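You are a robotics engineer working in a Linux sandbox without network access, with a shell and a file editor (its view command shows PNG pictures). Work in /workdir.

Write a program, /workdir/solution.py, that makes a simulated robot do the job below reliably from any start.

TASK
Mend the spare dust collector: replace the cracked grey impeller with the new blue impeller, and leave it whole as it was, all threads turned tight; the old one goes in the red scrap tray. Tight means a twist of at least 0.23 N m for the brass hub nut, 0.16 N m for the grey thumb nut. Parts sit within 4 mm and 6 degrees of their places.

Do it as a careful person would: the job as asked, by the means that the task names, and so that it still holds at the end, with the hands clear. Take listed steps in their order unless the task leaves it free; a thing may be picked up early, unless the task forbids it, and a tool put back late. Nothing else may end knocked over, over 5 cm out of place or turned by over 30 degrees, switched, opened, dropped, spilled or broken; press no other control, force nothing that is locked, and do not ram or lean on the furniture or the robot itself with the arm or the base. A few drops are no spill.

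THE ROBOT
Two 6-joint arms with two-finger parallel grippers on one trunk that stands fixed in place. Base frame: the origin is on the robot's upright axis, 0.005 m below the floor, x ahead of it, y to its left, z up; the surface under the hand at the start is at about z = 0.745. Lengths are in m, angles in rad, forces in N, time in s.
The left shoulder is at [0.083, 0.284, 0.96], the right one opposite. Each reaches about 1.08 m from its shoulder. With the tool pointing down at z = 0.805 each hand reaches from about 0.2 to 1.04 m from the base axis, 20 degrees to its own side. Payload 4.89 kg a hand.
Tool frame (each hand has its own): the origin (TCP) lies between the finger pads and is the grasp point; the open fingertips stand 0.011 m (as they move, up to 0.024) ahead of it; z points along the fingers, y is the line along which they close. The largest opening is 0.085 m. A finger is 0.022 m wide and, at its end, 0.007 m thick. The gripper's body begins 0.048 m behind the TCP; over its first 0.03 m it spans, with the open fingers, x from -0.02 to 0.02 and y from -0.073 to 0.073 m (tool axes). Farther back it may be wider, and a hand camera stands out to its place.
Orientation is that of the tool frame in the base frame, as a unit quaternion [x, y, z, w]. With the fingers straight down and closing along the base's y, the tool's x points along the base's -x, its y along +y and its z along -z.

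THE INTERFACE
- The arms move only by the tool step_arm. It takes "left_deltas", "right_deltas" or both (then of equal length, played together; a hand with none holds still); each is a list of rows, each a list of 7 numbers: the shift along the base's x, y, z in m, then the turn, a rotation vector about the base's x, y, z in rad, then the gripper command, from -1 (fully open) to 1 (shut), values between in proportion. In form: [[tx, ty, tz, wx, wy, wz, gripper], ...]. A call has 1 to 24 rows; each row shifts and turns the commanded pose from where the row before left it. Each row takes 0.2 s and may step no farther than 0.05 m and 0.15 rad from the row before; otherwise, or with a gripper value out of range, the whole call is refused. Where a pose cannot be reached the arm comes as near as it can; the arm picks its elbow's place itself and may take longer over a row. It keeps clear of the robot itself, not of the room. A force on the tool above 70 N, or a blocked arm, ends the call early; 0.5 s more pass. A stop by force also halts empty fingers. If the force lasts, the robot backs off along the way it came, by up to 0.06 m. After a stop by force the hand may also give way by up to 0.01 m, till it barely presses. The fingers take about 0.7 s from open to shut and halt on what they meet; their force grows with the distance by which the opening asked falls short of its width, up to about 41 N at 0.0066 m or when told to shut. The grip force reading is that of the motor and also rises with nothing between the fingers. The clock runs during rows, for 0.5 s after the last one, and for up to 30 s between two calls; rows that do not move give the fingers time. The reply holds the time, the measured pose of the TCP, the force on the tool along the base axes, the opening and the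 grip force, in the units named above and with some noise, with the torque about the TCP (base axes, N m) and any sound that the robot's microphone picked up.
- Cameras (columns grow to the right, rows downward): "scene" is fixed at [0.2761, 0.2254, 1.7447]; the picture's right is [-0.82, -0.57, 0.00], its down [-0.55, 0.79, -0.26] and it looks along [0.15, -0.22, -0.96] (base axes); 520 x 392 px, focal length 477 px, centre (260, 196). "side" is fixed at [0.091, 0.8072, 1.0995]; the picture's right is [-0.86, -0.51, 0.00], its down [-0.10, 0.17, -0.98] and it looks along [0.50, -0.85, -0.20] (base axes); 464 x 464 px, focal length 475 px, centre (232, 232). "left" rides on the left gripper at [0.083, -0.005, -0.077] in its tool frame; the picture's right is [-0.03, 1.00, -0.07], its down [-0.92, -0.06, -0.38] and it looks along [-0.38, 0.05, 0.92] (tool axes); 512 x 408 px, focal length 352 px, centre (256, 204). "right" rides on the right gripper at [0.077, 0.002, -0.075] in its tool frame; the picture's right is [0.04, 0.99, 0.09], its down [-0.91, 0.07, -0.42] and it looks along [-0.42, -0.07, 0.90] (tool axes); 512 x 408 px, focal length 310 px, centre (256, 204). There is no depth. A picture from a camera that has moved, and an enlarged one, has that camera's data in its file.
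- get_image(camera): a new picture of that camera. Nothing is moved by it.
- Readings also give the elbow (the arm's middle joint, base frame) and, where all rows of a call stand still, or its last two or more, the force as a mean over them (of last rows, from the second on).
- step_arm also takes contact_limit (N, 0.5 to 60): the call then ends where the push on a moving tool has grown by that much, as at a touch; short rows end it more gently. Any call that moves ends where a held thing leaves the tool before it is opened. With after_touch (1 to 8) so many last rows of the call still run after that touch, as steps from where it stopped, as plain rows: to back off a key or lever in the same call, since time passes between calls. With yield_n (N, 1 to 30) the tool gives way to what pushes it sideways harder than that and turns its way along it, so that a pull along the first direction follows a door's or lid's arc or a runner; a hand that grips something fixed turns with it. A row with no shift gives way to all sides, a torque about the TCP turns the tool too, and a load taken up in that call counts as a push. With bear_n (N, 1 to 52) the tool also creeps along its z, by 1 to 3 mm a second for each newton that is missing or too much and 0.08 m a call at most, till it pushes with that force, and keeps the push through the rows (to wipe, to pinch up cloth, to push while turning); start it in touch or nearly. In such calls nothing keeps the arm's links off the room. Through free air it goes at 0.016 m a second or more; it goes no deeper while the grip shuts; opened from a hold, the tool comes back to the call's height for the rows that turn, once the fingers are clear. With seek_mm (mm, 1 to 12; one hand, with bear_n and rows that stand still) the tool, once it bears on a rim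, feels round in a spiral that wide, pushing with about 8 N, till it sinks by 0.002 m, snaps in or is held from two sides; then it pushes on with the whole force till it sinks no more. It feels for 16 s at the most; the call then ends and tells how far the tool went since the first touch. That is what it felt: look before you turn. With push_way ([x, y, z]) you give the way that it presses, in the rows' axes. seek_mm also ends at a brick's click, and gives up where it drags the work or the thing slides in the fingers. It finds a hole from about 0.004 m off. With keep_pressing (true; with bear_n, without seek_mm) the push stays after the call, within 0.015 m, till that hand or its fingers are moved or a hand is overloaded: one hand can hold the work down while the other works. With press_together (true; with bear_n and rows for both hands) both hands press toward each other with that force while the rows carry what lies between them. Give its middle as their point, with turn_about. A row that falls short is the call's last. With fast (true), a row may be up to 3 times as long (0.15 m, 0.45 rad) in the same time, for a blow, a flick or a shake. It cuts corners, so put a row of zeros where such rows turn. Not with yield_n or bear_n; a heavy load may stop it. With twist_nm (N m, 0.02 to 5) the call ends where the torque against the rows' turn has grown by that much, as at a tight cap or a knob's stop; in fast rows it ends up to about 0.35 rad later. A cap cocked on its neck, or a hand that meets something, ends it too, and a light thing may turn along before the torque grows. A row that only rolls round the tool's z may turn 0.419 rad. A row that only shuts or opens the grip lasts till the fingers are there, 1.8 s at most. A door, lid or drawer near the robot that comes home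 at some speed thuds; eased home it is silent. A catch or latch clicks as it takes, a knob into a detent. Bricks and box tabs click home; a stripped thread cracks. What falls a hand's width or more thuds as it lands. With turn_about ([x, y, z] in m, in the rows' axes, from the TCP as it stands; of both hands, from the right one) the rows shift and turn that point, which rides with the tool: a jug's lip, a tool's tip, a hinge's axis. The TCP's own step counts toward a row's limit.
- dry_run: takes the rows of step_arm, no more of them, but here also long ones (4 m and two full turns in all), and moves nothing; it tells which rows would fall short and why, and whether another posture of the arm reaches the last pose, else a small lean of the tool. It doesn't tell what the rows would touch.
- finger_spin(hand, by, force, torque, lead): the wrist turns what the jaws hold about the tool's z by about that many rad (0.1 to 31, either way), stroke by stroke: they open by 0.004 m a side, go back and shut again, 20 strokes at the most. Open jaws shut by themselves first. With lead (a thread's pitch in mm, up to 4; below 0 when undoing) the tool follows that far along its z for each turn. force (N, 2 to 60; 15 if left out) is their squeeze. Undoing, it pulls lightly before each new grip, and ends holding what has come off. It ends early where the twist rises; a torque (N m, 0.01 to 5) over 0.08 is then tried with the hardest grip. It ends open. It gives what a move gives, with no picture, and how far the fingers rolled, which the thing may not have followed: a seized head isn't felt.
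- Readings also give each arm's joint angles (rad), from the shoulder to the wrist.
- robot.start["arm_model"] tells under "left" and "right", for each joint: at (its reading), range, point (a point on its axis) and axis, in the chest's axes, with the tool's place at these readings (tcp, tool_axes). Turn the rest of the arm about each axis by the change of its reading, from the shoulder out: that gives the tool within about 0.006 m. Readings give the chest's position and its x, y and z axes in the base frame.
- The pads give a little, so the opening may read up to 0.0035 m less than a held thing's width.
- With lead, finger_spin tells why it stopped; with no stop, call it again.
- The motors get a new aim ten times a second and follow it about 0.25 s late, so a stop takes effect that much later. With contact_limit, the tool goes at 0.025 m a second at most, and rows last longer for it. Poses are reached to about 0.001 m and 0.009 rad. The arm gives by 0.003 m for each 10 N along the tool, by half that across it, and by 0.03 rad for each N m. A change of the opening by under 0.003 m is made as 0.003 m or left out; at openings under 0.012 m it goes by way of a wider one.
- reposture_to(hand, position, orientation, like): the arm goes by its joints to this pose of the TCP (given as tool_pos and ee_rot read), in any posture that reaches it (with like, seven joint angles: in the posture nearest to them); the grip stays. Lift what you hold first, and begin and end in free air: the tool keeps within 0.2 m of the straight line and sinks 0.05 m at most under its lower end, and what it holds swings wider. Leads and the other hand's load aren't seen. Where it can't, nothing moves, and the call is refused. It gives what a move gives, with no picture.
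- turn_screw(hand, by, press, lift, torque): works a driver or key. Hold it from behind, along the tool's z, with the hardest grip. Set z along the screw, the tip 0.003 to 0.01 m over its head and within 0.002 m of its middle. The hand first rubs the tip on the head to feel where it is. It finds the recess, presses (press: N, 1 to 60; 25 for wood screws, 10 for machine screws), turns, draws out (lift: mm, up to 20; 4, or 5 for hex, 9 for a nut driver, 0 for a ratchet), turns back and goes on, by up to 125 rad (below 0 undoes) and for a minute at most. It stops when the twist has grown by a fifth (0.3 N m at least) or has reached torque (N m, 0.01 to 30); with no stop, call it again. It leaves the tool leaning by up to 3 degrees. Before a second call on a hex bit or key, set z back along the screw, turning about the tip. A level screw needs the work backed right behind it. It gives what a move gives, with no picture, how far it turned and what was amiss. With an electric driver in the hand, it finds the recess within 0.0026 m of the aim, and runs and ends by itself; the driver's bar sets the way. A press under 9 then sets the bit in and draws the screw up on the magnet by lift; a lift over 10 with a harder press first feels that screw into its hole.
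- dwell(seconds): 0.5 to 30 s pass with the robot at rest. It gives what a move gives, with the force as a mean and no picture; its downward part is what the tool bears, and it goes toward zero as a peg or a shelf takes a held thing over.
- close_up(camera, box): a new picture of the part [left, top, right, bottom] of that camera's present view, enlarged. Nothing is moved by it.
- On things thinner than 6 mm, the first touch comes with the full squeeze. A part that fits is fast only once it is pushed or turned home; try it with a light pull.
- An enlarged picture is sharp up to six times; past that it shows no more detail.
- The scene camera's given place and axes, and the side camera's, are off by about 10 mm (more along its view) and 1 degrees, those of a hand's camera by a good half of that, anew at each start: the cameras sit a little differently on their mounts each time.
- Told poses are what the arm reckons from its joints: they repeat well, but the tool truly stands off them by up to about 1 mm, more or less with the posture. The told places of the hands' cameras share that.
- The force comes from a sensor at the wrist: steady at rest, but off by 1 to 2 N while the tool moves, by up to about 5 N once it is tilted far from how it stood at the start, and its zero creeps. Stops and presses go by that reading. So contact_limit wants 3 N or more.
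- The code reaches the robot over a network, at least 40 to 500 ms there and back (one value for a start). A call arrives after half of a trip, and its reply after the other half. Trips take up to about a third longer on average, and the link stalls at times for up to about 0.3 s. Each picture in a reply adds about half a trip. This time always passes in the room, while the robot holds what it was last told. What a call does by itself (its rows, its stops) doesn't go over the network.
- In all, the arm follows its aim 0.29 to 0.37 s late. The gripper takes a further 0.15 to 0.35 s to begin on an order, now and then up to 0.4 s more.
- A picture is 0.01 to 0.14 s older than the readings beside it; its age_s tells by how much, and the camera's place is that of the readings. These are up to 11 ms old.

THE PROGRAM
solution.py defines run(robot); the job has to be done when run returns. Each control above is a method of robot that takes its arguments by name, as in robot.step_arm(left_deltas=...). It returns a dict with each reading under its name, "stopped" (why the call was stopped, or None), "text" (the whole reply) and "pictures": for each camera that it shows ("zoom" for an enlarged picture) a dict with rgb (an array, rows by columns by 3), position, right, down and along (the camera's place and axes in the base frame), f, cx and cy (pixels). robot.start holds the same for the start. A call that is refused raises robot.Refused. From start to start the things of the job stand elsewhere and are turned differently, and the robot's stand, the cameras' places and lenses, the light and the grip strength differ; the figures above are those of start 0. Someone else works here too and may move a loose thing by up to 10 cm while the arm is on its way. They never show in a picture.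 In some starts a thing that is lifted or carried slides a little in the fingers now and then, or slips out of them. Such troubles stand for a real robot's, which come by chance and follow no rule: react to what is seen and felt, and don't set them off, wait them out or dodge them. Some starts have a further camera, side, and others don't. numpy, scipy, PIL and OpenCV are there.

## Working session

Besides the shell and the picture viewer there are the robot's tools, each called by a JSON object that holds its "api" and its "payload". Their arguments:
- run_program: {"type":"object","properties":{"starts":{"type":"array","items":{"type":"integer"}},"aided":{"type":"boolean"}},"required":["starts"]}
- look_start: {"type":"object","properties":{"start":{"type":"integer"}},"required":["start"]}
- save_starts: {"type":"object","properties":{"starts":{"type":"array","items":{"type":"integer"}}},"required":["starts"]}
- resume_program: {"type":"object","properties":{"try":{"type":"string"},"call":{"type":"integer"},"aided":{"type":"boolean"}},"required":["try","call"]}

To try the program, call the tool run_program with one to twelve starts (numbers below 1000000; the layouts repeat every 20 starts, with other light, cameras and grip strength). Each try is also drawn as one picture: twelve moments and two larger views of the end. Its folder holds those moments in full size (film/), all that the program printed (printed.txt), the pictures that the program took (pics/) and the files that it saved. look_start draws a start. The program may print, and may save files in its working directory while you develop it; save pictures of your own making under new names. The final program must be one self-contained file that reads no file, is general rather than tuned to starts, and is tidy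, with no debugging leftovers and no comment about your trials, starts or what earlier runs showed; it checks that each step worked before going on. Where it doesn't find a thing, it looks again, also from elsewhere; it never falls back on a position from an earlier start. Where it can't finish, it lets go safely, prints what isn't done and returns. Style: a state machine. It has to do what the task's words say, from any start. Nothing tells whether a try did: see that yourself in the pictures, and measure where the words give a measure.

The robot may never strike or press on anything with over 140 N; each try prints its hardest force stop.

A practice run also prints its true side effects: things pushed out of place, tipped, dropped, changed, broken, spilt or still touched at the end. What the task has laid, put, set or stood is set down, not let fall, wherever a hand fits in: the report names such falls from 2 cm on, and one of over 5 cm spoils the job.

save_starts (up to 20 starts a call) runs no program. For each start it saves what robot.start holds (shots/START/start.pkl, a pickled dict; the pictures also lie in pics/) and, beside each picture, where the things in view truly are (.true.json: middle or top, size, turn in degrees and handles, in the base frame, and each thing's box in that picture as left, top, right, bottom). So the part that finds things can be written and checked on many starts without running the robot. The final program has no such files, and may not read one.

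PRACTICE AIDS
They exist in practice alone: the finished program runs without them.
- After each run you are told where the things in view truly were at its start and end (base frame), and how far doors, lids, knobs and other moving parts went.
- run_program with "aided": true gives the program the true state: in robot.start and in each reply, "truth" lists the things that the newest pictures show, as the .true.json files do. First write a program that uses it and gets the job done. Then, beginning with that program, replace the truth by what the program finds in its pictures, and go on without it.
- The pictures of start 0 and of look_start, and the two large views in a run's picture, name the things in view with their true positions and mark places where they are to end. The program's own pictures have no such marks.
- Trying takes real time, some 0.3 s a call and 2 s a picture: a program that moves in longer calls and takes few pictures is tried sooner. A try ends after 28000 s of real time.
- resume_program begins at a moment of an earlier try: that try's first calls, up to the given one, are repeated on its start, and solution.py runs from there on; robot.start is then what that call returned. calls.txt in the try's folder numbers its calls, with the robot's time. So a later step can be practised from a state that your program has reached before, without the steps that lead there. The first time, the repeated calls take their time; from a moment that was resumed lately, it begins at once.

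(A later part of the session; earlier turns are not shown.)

```bash
cd /workdir; ls
```

```text
__pycache__
build.sh
cal.pkl
dv.py
lib0.py
lib1.py
mont.py
pics
runs
shots
sol.py
solution.py
src
start0
t1.py
t2.py
t3.py
tr.py
v
vis0.py
```

```bash
cd /workdir; cat src/1_geometry.py; cat build.sh
```

```text
"""Replace the impeller of the spare dust collector.

The unit is taken apart from the top (thumb nuts, grille, filter, guard, hub nut,
impeller), the parts are laid on free table, the cracked impeller goes into the
tray, and the unit is built up again with the blue one.  Parts are located by
fitting their outlines to pictures; the hand camera is calibrated on the unit.
"""
import itertools
from collections import Counter, namedtuple

import cv2
import numpy as np
from scipy import fft, ndimage, stats
from scipy.spatial.transform import Rotation

MM = 0.001
UP = np.array([0.0, 0.0, 1.0])
NOMINAL_TABLE_Z = 0.742


class Setback(Exception):
    """An action did not work; the part is looked for and the step is tried again."""


class Hopeless(Exception):
    """The job cannot be finished."""


# --------------------------------------------------------------------------- geometry

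def turn(vector):
    return Rotation.from_rotvec(vector).as_matrix()


def turn_vector(matrix):
    return Rotation.from_matrix(matrix).as_rotvec()


def wrap(angle, period=2 * np.pi):
    return (angle + period / 2) % period - period / 2


def unit(vectors):
    return vectors / (np.linalg.norm(vectors, axis=-1, keepdims=True) + 1e-12)


class Pose:
    """A position p and a rotation matrix R."""

    def __init__(self, p=(0, 0, 0), R=None, yaw=0.0):
        self.p = np.array(p, float)
        self.R = turn(yaw * UP) if R is None else R

    def __matmul__(self, other):
        return Pose(self.apply(other.p), self.R @ other.R)

    def apply(self, points):
        return np.asarray(points) @ self.R.T + self.p

    def inverse(self):
        return Pose(-self.p @ self.R, self.R.T)

    def shifted(self, shift):
        return Pose(self.p + shift, self.R)

    def at_height(self, z):
        return Pose([*self.p[:2], z], self.R)

    def levelled(self):
        return Pose(self.p, yaw=self.yaw)

    @property
    def yaw(self):
        return np.arctan2(self.R[1, 0] - self.R[0, 1], self.R[0, 0] + self.R[1, 1])

    @property
    def tilt(self):
        return np.arccos(np.clip(self.R[2, 2], -1, 1))


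def flat_distance(a, b):
    return float(np.hypot(a[0] - b[0], a[1] - b[1]))


# --------------------------------------------------------------------------- part models

class Shape:
    """A part's form in mm at nominal size, with its origin amid its underside.

    ledges: (start, end, drop), a top edge with a wall that deep on its right side
    circles: (x, y, z, radius)
    cylinders: (x, y, bottom, top, radius), which both show and hide edges
    boxes: (low corner, high corner), which only hide edges
    paint: for each colour, points that show it
    folds: the order of its symmetry about z, 0 for a round part
    """

    def __init__(self, height=0, radius=0, folds=1, ledges=(), circles=(), cylinders=(),
                 boxes=(), paint=None):
        self.height, self.radius, self.folds = height, radius, folds
        self.ledges = [(np.array(a, float), np.array(b, float), drop) for a, b, drop in ledges]
        self.circles = list(circles) + [(x, y, z, r) for x, y, *ends, r in cylinders for z in ends]
        self.cylinders = cylinders
        self.boxes = np.array(boxes, float)
        self.paint = {name: np.array(points, float) for name, points in (paint or {}).items()}

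    def outline(self, eye, pixel):
        """Points and tangents of the edges seen from eye, where a pixel is so many mm."""
        spacing = float(np.clip(4 * pixel, 0.5, 5))
        lines, points, tangents = [], [], []
        for a, b, drop in self.ledges:
            outward = unit(np.array([b[1] - a[1], a[0] - b[0], 0]))
            wall = drop * (outward @ (eye - a)) / max(eye[2] - a[2] + drop, 1) / pixel
            if wall < 0.8:
                lines.append((a, b))
            elif wall > 3.5:
                lines += [(a, b), (a - drop * UP, b - drop * UP)]
            elif pixel > 1.2:
                lines.append((a - drop * UP / 2, b - drop * UP / 2))
        for x, y, bottom, top, r in self.cylinders:
            away = flat_distance(eye, (x, y))
            if away > 1.5 * r:
                for sign in (-1, 1):
                    angle = np.arctan2(eye[1] - y, eye[0] - x) + sign * np.arccos(r / away)
                    foot = np.array([x + r * np.cos(angle), y + r * np.sin(angle), 0])
                    lines.append((foot + bottom * UP, foot + top * UP))
        for a, b in lines:
            sight = unit(eye - a)
            seen_length = np.linalg.norm(b - a - sight * (sight @ (b - a)))
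            count = max(1, round(seen_length / spacing))
            points.append(a + np.outer((np.arange(count) + 0.5) / count, b - a))
            tangents.append(np.tile(unit(b - a), (count, 1)))
        for x, y, z, r in self.circles:
            spokes = ring(1, 0, max(12, round(2 * np.pi * r / spacing)))
            points.append(r * spokes + (x, y, z))
            tangents.append(spokes[:, [1, 0, 2]] * (-1, 1, 0))
        return np.vstack(points), np.vstack(tangents)

    def hides(self, points, eye, skin=0.25):
        """Tell for each point whether the line to eye passes through the part."""
        ray = eye - points
        ray[np.abs(ray) < 1e-6] = 1e-6
        hidden = np.zeros(len(points), bool)
        for low, high in self.boxes:
            a, b = (low + skin - points) / ray, (high - skin - points) / ray
            hidden |= (np.minimum(a, b).max(1).clip(0, None)
                       < np.maximum(a, b).min(1).clip(None, 1))
        for x, y, bottom, top, r in self.cylinders:
            offset = points[:, :2] - (x, y)
            speed = (ray[:, :2] ** 2).sum(1)
            middle = -(offset * ray[:, :2]).sum(1) / speed
            half = np.sqrt((middle ** 2 - ((offset ** 2).sum(1) - (r - skin) ** 2) / speed)
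                           .clip(0, None))
            a = (bottom + skin - points[:, 2]) / ray[:, 2]
            b = (top - skin - points[:, 2]) / ray[:, 2]
            hidden |= (np.maximum(np.minimum(a, b), middle - half).clip(0, None)
                       < np.minimum(np.maximum(a, b), middle + half).clip(None, 1))
        return hidden


def ring(radius, z, count):
    angles = np.arange(count) * 2 * np.pi / count
    return np.stack([radius * np.cos(angles), radius * np.sin(angles), np.full(count, z)], 1)


def grid(xs, ys, z):
    return [(x, y, z) for x in xs for y in ys]


def block(x0, x1, y0, y1, z, drop):
    """The four top edges of a block."""
    corners = [(x0, y0, z), (x1, y0, z), (x1, y1, z), (x0, y1, z)]
    return [(corners[i - 1], corners[i], drop) for i in range(4)]


def pit(x0, x1, y0, y1, z, drop):
    """The four top edges of an opening."""
    return [(b, a, drop) for a, b, _ in block(x0, x1, y0, y1, z, drop)]


def bar(x0, x1, half_length, z, drop):
    """The two long top edges of a bar that runs along y."""
    return block(x0, x1, -half_length, half_length, z, drop)[::2]


def frame(outer, inner_x, inner_y, bottom, top):
    """The four solid sides of a square frame."""
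    return [((-outer, -outer, bottom), (-inner_x, outer, top)),
            ((inner_x, -outer, bottom), (outer, outer, top)),
            ((-outer, -outer, bottom), (outer, -inner_y, top)),
            ((-outer, inner_y, bottom), (outer, outer, top))]


def nut_shape(height, colour):
    return Shape(height, 11.3, 0, cylinders=[(0, 0, 0, height, 11.0)],
                 circles=[(0, 0, 0, 2.75), (0, 0, height, 2.75)],
                 paint={colour: np.vstack([ring(7, 0, 10), ring(7, height, 10),
                                           ring(11, height / 2, 8)])})


def impeller_shape(colour):
    blade = np.array([(18, -6.9, 5.5), (45, -15, 2), (54, -5, 6),
                      (54, 5, 10), (45, 15, 14), (18, 6.9, 10.5)])
    blades = [blade @ turn(k * 2 * np.pi / 5 * UP).T for k in range(5)]
    return Shape(20.7, 55, 5, cylinders=[(0, 0, 0, 20.7, 15.8)], circles=[(0, 0, 20.7, 3.1)],
                 ledges=[(a, b, 0) for edge in blades for a, b in zip(edge, edge[1:])],
                 paint={colour: np.vstack([ring(10, 20.7, 8), ring(38, 8, 5), ring(47, 8, 5)])})


HALF = 84.5
STUD_X, STUD_TOP, SHAFT_TOP = 73.2, 104.0, 52.5
PAD_Y = -50.3

CASE = Shape(
    STUD_TOP, 120, 2,
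    ledges=(block(-HALF, HALF, -HALF, HALF, 65, 0) + pit(-65.5, 65.5, -69.8, 69.8, 65, 0)),
    boxes=frame(HALF, 65.5, 69.8, 0, 65),
    paint={"light": grid((-75, 75), (-70, -40, 40, 70), 65) + grid((-40, 0, 40), (-77, 77), 65)})
STUDS = Shape(STUD_TOP, 76, 2,
              cylinders=[(x, 0, 65.5, STUD_TOP - 1, 2.5) for x in (-STUD_X, STUD_X)])
GUARD = Shape(
    8.4, 120, 2,
    ledges=(block(-HALF, HALF, -HALF, HALF, 8.4, 8.4) + pit(-62.3, 62.3, -60.2, 60.2, 8.4, 8.4)
            + bar(-4.6, 4.6, 58, 8.4, 8.4)),
    circles=[(x, 0, 8.4, 3.2) for x in (-STUD_X, STUD_X)],
    boxes=(frame(HALF, 62.3, 60.2, 0, 8.4) + [((-4.6, -61, 0), (4.6, 61, 8.4))]
           + [((x - 1.9, -61, 3), (x + 1.9, 61, 8.9)) for x in (-51, -38.6, -26, 26, 38.6, 51)]),
    paint={"dark": grid((-76, 76), (-70, -40, 40, 70), 8.4) + grid((-40, 0, 40), (-76, 76), 8.4)
           + grid((0,), (-45, -15, 15, 45), 8.4)})
FILTER = Shape(
    17, 88, 2,
    ledges=(block(-62, 62, -62, 62, 17, 14) + pit(-58.3, 58.3, -58.3, 58.3, 17, 0)
            + bar(-4.6, 4.6, 56, 17, 14) + bar(-22.7, 22.7, 56, 17, 0)),
    boxes=frame(62, 22.7, 58.3, 0, 17) + [((-62, -62, 0), (62, 62, 3))],
    paint={"green": grid((-60.2, 0, 60.2), (-45, -15, 15, 45), 17)
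           + grid((-40, -12, 12, 40), (-60.2, 60.2), 17)})
GRILLE = Shape(
    20, 120, 1,
    ledges=(block(-HALF, HALF, -HALF, HALF, 20, 20)
            + [((-58, -30, 20), (-58, 66, 20), 0), ((58, 66, 20), (58, -30, 20), 0)]
            + [ledge for y in (63.75, 33.75, 3.75, -18.75)
               for ledge in pit(-40, 40, y, y + 3.1, 20, 3)[1::2]]),
    circles=[(x, 0, 20, 3.2) for x in (-STUD_X, STUD_X)],
    boxes=[((-HALF, -HALF, 0), (HALF, HALF, 20)), ((-52, PAD_Y - 16, 19), (52, PAD_Y + 16, 39))],
    paint={"pink": grid((-40, -20, 0, 20, 40), (PAD_Y - 6, PAD_Y + 6), 39)})
THUMB_NUT = nut_shape(12.2, "grey")
HUB_NUT = nut_shape(11.3, "brass")
OLD_IMPELLER = impeller_shape("grey")
NEW_IMPELLER = impeller_shape("blue")
TRAY = Shape(
    30, 110, 4,
    ledges=(bar(-79, 79, 68, 30, 0) + block(-68, 68, -79, 79, 30, 0)[1::2]),
    boxes=frame(79, 75, 75, 0, 30) + [((-79, -79, 0), (79, 79, 4))],
    paint={"red": grid((-62, 62), (-62, -30, 30, 62), 15)})


def fingertip_reach(gap):
    """How far the fingertips stand ahead of the TCP at this opening."""
    return float(np.interp(gap, (0.022, 0.03, 0.045, 0.06, 0.085),
                           (0.024, 0.0234, 0.0216, 0.0187, 0.0107)))


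def finger_shape(gap):
    """The two fingers as solids in the tool frame."""
    inner, tip = gap / 2 / MM - 0.8, fingertip_reach(gap) / MM + 1
    links = [(12.5, 9, tip - 42, tip), (9, 16, tip - 50, tip - 3), (16, 50, tip - 85, tip - 37)]
    return Shape(boxes=[((-x, y, z0), (x, y + thick, z1))
                        for x, thick, z0, z1 in links for y in (inner, -inner - thick)])


class Thing:
    """A shape of a certain size, and where it is believed to be."""

    def __init__(self, name, shape, pose=None, scale=1.03):
        self.name, self.shape, self.pose, self.scale = name, shape, pose, scale

    @property
    def mm(self):
        return self.scale * MM

    @property
    def height(self):
        return self.shape.height * self.mm

    @property
    def radius(self):
        return self.shape.radius * self.mm

    def hides(self, points, eye, skin=0.25):
        local = self.pose.inverse()
        return self.shape.hides(local.apply(points) / self.mm, local.apply(eye) / self.mm, skin)

    def nearest_twin(self, pose, yaw):
        """Of the poses in which the thing looks the same, the one turned most like yaw."""
        folds = self.shape.folds
        rest = wrap(pose.yaw - yaw, 2 * np.pi / folds) if folds else 0.0
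        return pose @ Pose(yaw=yaw + rest - pose.yaw)


#!/bin/bash
cd /workdir; cat src/[1-9]_*.py > sol.py; cp sol.py solution.py
if [ "$1" = dev ]; then cat src/dev.py >> solution.py; fi
python3 -m py_compile solution.py
```

```bash
cd /workdir; cat src/2_vision.py; cat dv.py; cat t3.py; cat tr.py
```

```text
# --------------------------------------------------------------------------- vision

def chroma(rgb):
    """Logarithms of red and of blue against green."""
    logs = np.log(np.asarray(rgb, np.float32) + 4)
    return logs[..., 0] - logs[..., 1], logs[..., 2] - logs[..., 1]


def has_colour(rgb, name):
    red, blue = chroma(rgb)
    grey = (np.abs(red) < 0.2) & (np.abs(blue + 0.04) < 0.21) & (red - blue < 0.3)
    return {
        "grey": grey,
        "dark": grey & (rgb[..., 1] < 135),
        "light": grey & (rgb[..., 1] > 120),
        "pink": (red + blue > 0.1) & (blue > -0.12) & (red > 0.07) & (red < 0.65),
        "green": (red < -0.1) & (red + blue < -0.2) & (blue > -0.45),
        "blue": blue - red > 0.4,
        "brass": blue < -0.85,
        "red": (red > 0.58) & (blue > -0.7),
    }[name]


class View:
    """A picture with its camera; mount corrects the told place and axes, in camera axes."""

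    def __init__(self, picture, mount, fingers=None):
        self.rgb = np.ascontiguousarray(picture["rgb"])
        self.smooth = cv2.GaussianBlur(self.rgb, (0, 0), 0.8)
        self.tone = cv2.GaussianBlur(np.sqrt(self.rgb.astype(np.float32) + 10), (0, 0), 0.7)
        self.size = np.array(self.rgb.shape[1::-1])
        self.f, self.centre = picture["f"], np.array([picture["cx"], picture["cy"]])
        axes = np.array([picture["right"], picture["down"], picture["along"]])
        self.told = Pose(picture["position"], axes.T)
        self.blockers = [fingers] if fingers else []
        self.remount(mount)

    def remount(self, mount):
        self.mount = mount
        self.camera = self.told @ Pose(mount[:3], turn(mount[3:]))
        self.eye = self.camera.p

    def project(self, points):
        local = (np.asarray(points) - self.eye) @ self.camera.R
        return self.centre + self.f * local[..., :2] / local[..., 2:].clip(1e-3, None)

    def pixel_size(self, points):
        return ((np.asarray(points) - self.eye) @ self.camera.R[:, 2]).clip(0.03, None) / self.f

    def on_plane(self, pixels, z):
        offsets = (np.atleast_2d(pixels) - self.centre) / self.f
        rays = np.column_stack([offsets, np.ones(len(offsets))]) @ self.camera.R.T
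        return self.eye + rays * (z - self.eye[2]) / rays[:, 2:].clip(None, -0.05)

    def contains(self, points, border=4):
        pixels = self.project(points)
        return ((pixels > border) & (pixels < self.size - 1 - border)).all(-1)

    def shows(self, points, things=(), skin=0.25):
        visible = self.contains(points)
        for thing in [*self.blockers, *things]:
            visible &= ~thing.hides(points, self.eye, skin)
        return visible

    def sample(self, points, image=None):
        pixels = self.project(points).astype(np.float32)
        values = cv2.remap(self.smooth if image is None else image,
                           pixels.reshape(len(pixels), -1, 2), None, cv2.INTER_LINEAR,
                           borderMode=cv2.BORDER_REPLICATE)
        return values.reshape(*pixels.shape[:-1], 3)


def plane_grid(low, high, cell, z):
    xs, ys = np.meshgrid(np.arange(low[0], high[0], cell), np.arange(low[1], high[1], cell),
                         indexing="ij")
    return np.stack([xs, ys, np.full_like(xs, z)], -1)


class EdgeMatch:
    """For each visible outline point, the picture edges found within reach across it."""

    def __init__(self, view, thing, others, reach):
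        pixel = float(view.pixel_size(thing.pose.apply(thing.height * UP)))
        local, tangents = thing.shape.outline(thing.pose.inverse().apply(view.eye) / thing.mm,
                                              pixel / thing.mm)
        points = thing.pose.apply(local * thing.mm)
        exposed = ~thing.hides(points, view.eye)
        keep = exposed & view.shows(points, others, skin=-0.5)
        self.view, self.local, self.share = view, local[keep], keep.sum() / max(exposed.sum(), 1)
        self.count = len(self.local)
        if not self.count:
            return
        points, tangents = points[keep], tangents[keep] @ thing.pose.R.T
        self.pixels, self.pixel_size = view.project(points), view.pixel_size(points)
        along = unit(view.project(points + 1e-4 * tangents) - self.pixels)
        self.across = along[:, ::-1] * (-1, 1)
        self.noise = np.hypot(0.3 * self.pixel_size, 0.12 * MM)
        self.window = max(reach, 2.5 * pixel)
        self.find_edges(along, self.window / pixel, max(1.0, 0.2 * MM / pixel))

    def find_edges(self, along, width, grain):
        steps = np.arange(-np.ceil(2 * width / grain) - 2, np.ceil(2 * width / grain) + 3) * grain / 2
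        line = self.pixels[:, None] + steps[None, :, None] * self.across[:, None]
        profile = np.mean([cv2.remap(self.view.tone,
                                     (line + k * grain * along[:, None]).astype(np.float32),
                                     None, cv2.INTER_LINEAR, borderMode=cv2.BORDER_REPLICATE)
                           for k in (-2, -1, 0, 1, 2)], 0)
        slope = np.linalg.norm(profile[:, 2:] - profile[:, :-2], axis=2)
        before, here, after = slope[:, :-2], slope[:, 1:-1], slope[:, 2:]
        strength = here * ((here > before) & (here >= after) & (here > 0.22))
        place = steps[2:-2] + grain / 4 * (before - after) / (before - 2 * here + after).clip(None, -1e-6)
        best = np.argsort(-strength, 1)[:, :4]
        strength = np.take_along_axis(strength, best, 1)
        self.offsets = np.take_along_axis(place, best, 1) * (strength > 0)
        self.trust = strength / (strength + 0.2 + 0.15 * strength[:, :1])

    def travel(self, thing):
        """How far the outline points have moved across their edges, in pixels."""
        pixels = self.view.project(thing.pose.apply(self.local * thing.mm))
        return ((pixels - self.pixels) * self.across).sum(1)

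    def supported(self):
        near = np.abs(self.offsets) * self.pixel_size[:, None] < 3 * self.noise[:, None]
        return (near & (self.trust > 0.4)).any(1)


class Sighting(namedtuple("Sighting", "pose scale mount support paint share")):
    """A fitted pose; the parts of its outline and paint that the pictures bear out and show."""

    @property
    def score(self):
        return self.support * min(1.0, self.paint + 0.25) * min(1.0, self.share / 0.25)

    @property
    def good(self):
        return self.score > 0.55


def freedom(shift=(0, 0, 0), tip=(0, 0, 0), scale=0.0, mount=(0, 0)):
    """How far each unknown of a fit is expected to lie from its first value."""
    return np.array([*shift, *tip, scale, *[mount[0]] * 3, *[mount[1]] * 3], float)


LYING = freedom((0.01, 0.01, 0), (0, 0, 0.1))
LEVEL = freedom((0.01, 0.01, 0.01), (0, 0, 0.1))
ANY_POSE = freedom((0.02, 0.02, 0.02), (0.3, 0.3, 0.3))


def fit(thing, views, start, spread=LYING, others=(), reach=3 * MM):
    """Move the thing's outline from start onto the edges in the views.

    The shifts and turns in spread are along the axes of start.
    """
    spread = spread.copy()
    spread[5] *= thing.shape.folds > 0
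    basis = np.diag(spread)[spread > 0]
    first_mount = views[0].mount

    def place(unknowns):
        change = unknowns @ basis
        if spread[7:].any():
            for view in views:
                view.remount(first_mount + change[7:])
        return Thing(thing.name, thing.shape, start @ Pose(change[:3], turn(change[3:6])),
                     thing.scale * (1 + change[6]))

    def match(unknowns, window):
        trial = place(unknowns)
        found = [EdgeMatch(view, trial, others, window) for view in views]
        return [m for m in found if m.count]

    def travel(unknowns):
        trial = place(unknowns)
        return np.concatenate([m.travel(trial) * m.pixel_size for m in matches])

    x = np.zeros(len(basis))
    for window in np.geomspace(reach, MM, 2 + int(2 * np.log2(reach / MM))):
        matches = match(x, window)
        if not matches:
            break
        slopes = np.stack([travel(x + 1e-3 * e) / 1e-3 for e in np.eye(len(x))], 1)
        offsets = np.vstack([m.offsets * m.pixel_size[:, None] for m in matches])
        trust = np.vstack([m.trust for m in matches])
        noise = np.concatenate([m.noise for m in matches])
        step = np.zeros(len(x))
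        for softness in np.geomspace(window / 2, window / 5, 6):
            sigma = np.maximum(softness, 1.5 * noise)
            pull = trust * np.exp(-0.5 * ((offsets - (slopes @ step)[:, None]) / sigma[:, None]) ** 2)
            pull /= (pull.sum(1, keepdims=True) + 0.15) * (2 * sigma[:, None]) ** 2
            step = np.linalg.solve(slopes.T @ (slopes * pull.sum(1)[:, None]) + np.eye(len(x)),
                                   slopes.T @ (pull * offsets).sum(1) - x)
        x += step
    matches, final = match(x, MM), place(x)
    sighting = Sighting(
        final.pose, final.scale, views[0].mount,
        np.concatenate([m.supported() for m in matches]).mean() if matches else 0.0,
        paint_share(final, views, others), max([m.share for m in matches], default=0.0))
    for view in views:
        view.remount(first_mount)
    return sighting


def paint_share(thing, views, others):
    hits = []
    for colour, local in thing.shape.paint.items():
        points = thing.pose.apply(local * thing.mm)
        for view in views:
            hits += list(has_colour(view.sample(points), colour)[view.shows(points, [thing, *others])])
    return float(np.mean(hits)) if hits else float(not thing.shape.paint)


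def candidates(thing, view, z, around=None, within=0.6, count=4):
    """Level poses at height z where edges and colours in the view resemble the thing."""
    top = z + thing.height
    middle = view.on_plane(view.size / 2, top)[0] if around is None else np.array([*around[:2], top])
    corners = view.on_plane([(0, 0), (view.size[0], 0), (0, view.size[1]), view.size], top)
    extent = within + thing.radius
    low = np.maximum(corners.min(0) - thing.radius / 2, middle - extent)[:2]
    high = np.minimum(corners.max(0) + thing.radius / 2, middle + extent)[:2]
    if (high - low).min() < thing.radius:
        return []
    pixel = float(view.pixel_size(middle))
    cell = max(float(np.clip(thing.radius / 40, 0.8 * MM, 2.5 * MM)), 0.7 * pixel)
    plane = plane_grid(low, high, cell, top)
    valid = view.shows(plane.reshape(-1, 3)).reshape(plane.shape[:2])
    tone = view.sample(plane, cv2.GaussianBlur(view.tone, (0, 0), max(0.3, 0.35 * cell / pixel)))
    slope = ((np.gradient(tone, axis=0) + 1j * np.gradient(tone, axis=1)) ** 2).sum(2)
    edges = ndimage.gaussian_filter(slope / (np.abs(slope) + 0.3) * valid, 0.6)
    size = [fft.next_fast_len(n + int(thing.radius / cell) + 2) for n in valid.shape]
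    rgb = view.sample(plane)
    layers = {name: fft.fft2((has_colour(rgb, name) * valid).astype(np.float32), size)
              for name in thing.shape.paint}
    edge_layer = fft.fft2(edges.astype(np.complex64), size)

    def stamp(pose, local, weights):
        points = pose.apply(local * thing.mm)
        seen_at = view.eye + (points - view.eye) * ((top - view.eye[2]) / (points - view.eye)[:, 2:])
        cells = np.round((middle - seen_at)[:, :2] / cell).astype(int) % size
        image = np.zeros(size, np.complex64)
        np.add.at(image, (cells[:, 0], cells[:, 1]), weights / len(local))
        return fft.fft2(image)

    folds = thing.shape.folds
    yaws = np.arange(0, 2 * np.pi / folds, 2.2 * cell / thing.radius) if folds else [0.0]
    best, best_yaw = np.full(valid.shape, -1.0), np.zeros(valid.shape)
    local, tangents = thing.shape.outline(1e5 * UP, cell / thing.mm / 3)
    upper = local[:, 2] > 0
    for yaw in yaws:
        pose = Pose([*middle[:2], z], yaw=yaw)
        way = tangents[upper] @ pose.R.T
        response = edge_layer * stamp(pose, local[upper], -(way[:, 0] - 1j * way[:, 1]) ** 2)
        for name, points in thing.shape.paint.items():
            response += layers[name] * stamp(pose, points, 0.3)
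        score = fft.ifft2(response).real[:valid.shape[0], :valid.shape[1]]
        best_yaw[score > best] = yaw
        best = np.maximum(best, score)
    peaks = np.argwhere(best == ndimage.maximum_filter(best, 7))
    peaks = peaks[np.argsort(-best[tuple(peaks.T)])[:count]]
    return [Pose([*plane[i, j, :2], z], yaw=best_yaw[i, j]) for i, j in peaks]


def best_fit(thing, views, starts, spread=LYING, others=(), reach=3 * MM):
    """The best of the fits from several starts, or None where none is good."""
    sightings = [fit(thing, views, start, spread, others, reach) for start in starts]
    return max((s for s in sightings if s.good), key=lambda s: s.score, default=None)


def find_tray(view, z):
    """Pose and scale of the most tray-like red patch in a view, or None."""
    cell = 3 * MM
    plane = plane_grid((0.1, -0.8), (1.3, 0.8), cell, z + 0.025)
    red = has_colour(view.sample(plane), "red") & view.contains(plane)
    labels, count = ndimage.label(ndimage.binary_opening(red, iterations=2))
    found = []
    for label in range(1, count + 1):
        points = plane[labels == label][:, :2].astype(np.float32)
        middle, sides, angle = cv2.minAreaRect(points)
        if min(sides) > 0.12 and max(sides) < 0.21:
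            scale = min(sides) / (2 * TRAY.boxes.max() * MM)
            found.append((len(points), Pose([*middle, z], yaw=np.radians(angle)), scale))
    return max(found, key=lambda entry: entry[0])[1:] if found else None


from sol import *
import pickle,tr,mont,time
np.set_printoptions(precision=4,suppress=True,linewidth=170)
def P(d,n): return pickle.load(open(f'{d}/{n}.pkl','rb'))
def draw(v,things,others=(),k=1.5):
    im=cv2.resize(v.rgb[...,::-1].copy(),None,fx=k,fy=k,interpolation=2)
    for t in things:
        m=EdgeMatch(v,t,others,MM)
        if not m.count: continue
        for u,ok in zip(m.pixels,m.supported()): cv2.circle(im,tuple(int(x) for x in ((u+.5)*k-.5)*16),16,(0,255,0) if ok else (0,0,255),-1,cv2.LINE_AA,4)
    return im
def th(t,s): return Thing(t.name,t.shape,s.pose,s.scale)
def S(s): return 'None' if s is None else '%s yaw %.2f tilt %.1f sc %.3f sup %.2f paint %.2f share %.2f'%(s.pose.p,np.degrees(s.pose.yaw),np.degrees(s.pose.tilt),s.scale,s.support,s.paint,s.share)
def handview(st,pic,mount,gap):
    d=tr.start(st); tool=Pose(d['left_tool_pos'],Rotation.from_quat(d['left_ee_rot']).as_matrix())
    c=View(d['pictures']['left'],np.zeros(6)).told; v=View(pic,mount); v.tool=v.told@c.inverse()@tool
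    v.blockers=[Thing('f',finger_shape(gap),v.tool,1)]; return v
from dv import *
for st in range(40):
    d=tr.start(st); v=View(d['pictures']['scene'],np.zeros(6)); out=str(st)
    for nm,sh,dz in(('grille',GRILLE,0.076),('blue',NEW_IMPELLER,0)):
        t=Thing(nm,sh); t0=time.time(); c=candidates(t,v,0.742+dz); t1=time.time()
        ss=[fit(t,[v],p,LEVEL,reach=6*MM) for p in c]; s=max(ss,key=lambda s:s.score); g=tr.one(st,nm)
        out+=' | %s err %s %.0f scores %s'%(nm,((s.pose.p[:2]-g['centre'][:2])*1e3).round(),np.degrees(wrap(s.pose.yaw-np.radians(g['yaw']),2*np.pi/sh.folds)),np.round([s.score for s in ss],2))
    f=find_tray(v,0.742); g=tr.one(st,'tray')
    if st%3==0 or 1: print(out,None if f is None or g is None else (((f[0].p[:2]-g['centre'][:2])*1e3).round().tolist(),round(f[1]*158-g['size'][0]*1e3)))
import json,glob,pickle
def truth(s):
    seen={}
    for f in sorted(glob.glob(f'/workdir/shots/{s}/pics/*.true.json')):
        for t in json.load(open(f))['things']:
            if 'centre' in t: seen[(t['name'],tuple(t['centre']))]=t
    return list(seen.values())
def start(s): return pickle.load(open(f'/workdir/shots/{s}/start.pkl','rb'))
def one(s,name):
    return next((t for t in truth(s) if name in t['name']),None)
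```

```bash
cd /workdir; ls runs | tail -20; ls runs/009_start20 runs/008_start4; cat lib1.py | head -150
```

```text
002_start0
003_start0
004_start0
005_start0
006_start0
008_start0
008_start1
008_start4
008_start7
009_start20
009_start21
009_start27
009_start32
009_start36
runs/008_start4:
calls.txt
closed0.pkl
closed0.png
closed1.pkl
closed1.png
closed2.pkl
closed2.png
closed3.pkl
closed3.png
empty0.pkl
empty0.png
empty1.pkl
empty1.png
empty2.pkl
empty2.png
emptyz.pkl
emptyz.png
film
film.png
filter0.pkl
filter0.png
filter1.pkl
filter1.png
filter2.pkl
filter2.png
filter3.pkl
filter3.png
filterg0.pkl
filterg0.png
filterg1.pkl
filterg1.png
filterg2.pkl
filterg2.png
filterpark.pkl
filterpark.png
filters.pkl
filters.png
filterz.pkl
filterz.png
grillepark.pkl
grillepark.png
guard0.pkl
guard0.png
guard1.pkl
guard1.png
guard2.pkl
guard2.png
guard3.pkl
guard3.png
guardg0.pkl
guardg0.png
guardg1.pkl
guardg1.png
guardg2.pkl
guardg2.png
guardpark.pkl
guardpark.png
guards.pkl
guards.png
guardz.pkl
guardz.png
hubheld.pkl
hubheld.png
hubpark.pkl
hubpark.png
impheld.pkl
impheld.png
imphelds.pkl
imphelds.png
intray.pkl
intray.png
nohub0.pkl
nohub0.png
nohub1.pkl
nohub1.png
nohubz.pkl
nohubz.png
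nonuts0.pkl
nonuts0.png
nutpark0.pkl
nutpark0.png
nutpark1.pkl
nutpark1.png
open0.pkl
open0.png
open1.pkl
open1.png
open2.pkl
open2.png
open3.pkl
open3.png
opens.pkl
opens.png
openz.pkl
openz.png
pad0.pkl
pad0.png
pad1.pkl
pad1.png
pad2.pkl
pad2.png
pad3.pkl
pad3.png
pics
printed.txt
scene0.pkl
scene0.png
scene1.pkl
scene1.png
solution.py

runs/009_start20:
cal0.pkl
cal0.png
cal1.pkl
cal1.png
cal2.pkl
cal2.png
cal3.pkl
cal3.png
cal4.pkl
cal4.png
cal5.pkl
cal5.png
calls.txt
film
film.png
filter.pkl
filter.png
filterg1.pkl
filterg1.png
filterpark.pkl
filterpark.png
grillepark.pkl
grillepark.png
guard.pkl
guard.png
guardg1.pkl
guardg1.png
guardpark.pkl
guardpark.png
log.txt
nutpark0.pkl
nutpark0.png
nutpark1.pkl
nutpark1.png
open.pkl
open.png
pad2.pkl
pad2.png
pics
printed.txt
scene0.pkl
scene0.png
solution.py
import numpy as np, cv2, pickle
from scipy.spatial.transform import Rotation as Rot
DOWN = Rot.from_quat([0,1,0,0])
def down(yaw): return Rot.from_euler('z',yaw)*DOWN
def proj(pic,P):
    d=np.atleast_2d(P)-pic['position']
    z=d@pic['along']
    return np.stack([pic['cx']+pic['f']*(d@pic['right'])/z,pic['cy']+pic['f']*(d@pic['down'])/z],-1)
class A:
    def __init__(s,robot,h,g=-1):
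        s.r=robot; s.h=h; s.o=robot.start; s.g=g
        s.p=s.pos().copy(); j=s.o[h+'_joint angles']
        y=(s.rot()*DOWN.inv()).as_rotvec()[2]; y0=(j[6]-j[0])*(1 if h=='left' else -1)
        s.yaw=y+2*np.pi*np.round((y0-y)/2/np.pi)
    def pos(s): return np.array(s.o[s.h+'_tool_pos'])
    def rot(s): return Rot.from_quat(s.o[s.h+'_ee_rot'])
    def j6(s): return s.o[s.h+'_joint angles'][-1]
    def gap(s): return s.o[s.h+'_finger_gap']
    def rows(s,rows,**kw):
        s.o=s.r.step_arm(**{s.h+'_deltas':[[float(x) for x in r] for r in rows]},**kw); return s.o
    def move(s,x=None,y=None,z=None,yaw=None,step=0.045,still=0,wstep=0.14,**kw):
        p=np.array([a if a is not None else b for a,b in zip((x,y,z),s.p)],float); yaw=s.yaw if yaw is None else yaw
        d=p-s.p; w=yaw-s.yaw
        n=int(max(1,np.ceil(np.linalg.norm(d)/step),np.ceil(abs(w)/wstep)))
        rows=[[*(d/n),0,0,w/n,s.g]]*n+[[0,0,0,0,0,0,s.g]]*still
        for i in range(0,len(rows),24):
            if s.rows(rows[i:i+24],**kw)['stopped']:
                if abs(w)>0.2:
                    j=s.o[s.h+'_joint angles'];y=(s.rot()*DOWN.inv()).as_rotvec()[2]; y0=(j[6]-j[0])*(1 if s.h=='left' else -1)
                    t=(y+2*np.pi*np.round((y0-y)/2/np.pi)-s.yaw)/w
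                else: t=(s.pos()-s.p)@d/max(d@d,1e-12)
                s.p=s.p+t*d; s.yaw+=t*w; return True
        s.p=p; s.yaw=yaw; return False
    def roll(s,a,dz=0,**kw): return s.move(z=s.p[2]+dz,yaw=s.yaw+a,**{'wstep':0.41,**kw})
    def grip(s,w):
        s.g=float(np.clip(1-2*w/0.085,-1,1)); s.rows([[0,0,0,0,0,0,s.g]])
    def show(s,tag=''):
        o=s.o;h=s.h
        print(tag,'t',o['t'],o[h+'_tool_pos'],'err',np.round((s.pos()-s.p)*1e3,1),'rot',np.round(np.degrees((s.rot()*down(s.yaw).inv()).as_rotvec()),1),'F',o[h+'_ft_force'],'T',o[h+'_ft_torque'],'gap',o[h+'_finger_gap'],'gf',o[h+'_gripper_force'],'j6',o[h+'_joint angles'][-1])
        ex=[l for l in o['text'].split('\n') if not l.startswith(('left_','right_','chest','t:')) and 'joints allow' not in l]
        if ex: print('    ',' | '.join(ex).replace("; the commanded pose now lies on the row's line, as far along as the tool got",'')[:500])
    def keep(s,name,o,cam):
        pic=o['pictures'][cam]; pic['truth']=o.get('truth'); pic['read']={k:v for k,v in o.items() if k not in('pictures','truth')}
        if name: pickle.dump(pic,open(name+'.pkl','wb')); cv2.imwrite(name+'.png',pic['rgb'][...,::-1])
        return pic
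    def pic(s,name=None,cam=None):
        cam=cam or s.h; return s.keep(name,s.r.get_image(camera=cam),cam)
    def zoom_at(s,pic,P,r,name,cam=None):
        u=proj(pic,P)[0]; k=r*pic['f']/((np.array(P)-pic['position'])@pic['along']); H,W=pic['rgb'].shape[:2]
        try: return s.keep(name,s.r.close_up(camera=cam or s.h,box=[int(x) for x in[max(0,u[0]-k),max(0,u[1]-k),min(W,u[0]+k),min(H,u[1]+k)]]),'zoom')
        except s.r.Refused as e: print(e)
    def side(s,P,r,name):
        if 'side' in s.r.start['pictures']: return s.zoom_at(s.r.start['pictures']['side'],P,r,name,'side')
def T(pic,only):
    out=[]
    for t in pic['truth']:
        if 'centre' in t and any(k in t['name'] for k in only.split(',')):
            print('    T',t['name'],t['centre'],t['size'],t['yaw'],t['tilt'],t['foot_top_z']); out.append(t)
    return out
```

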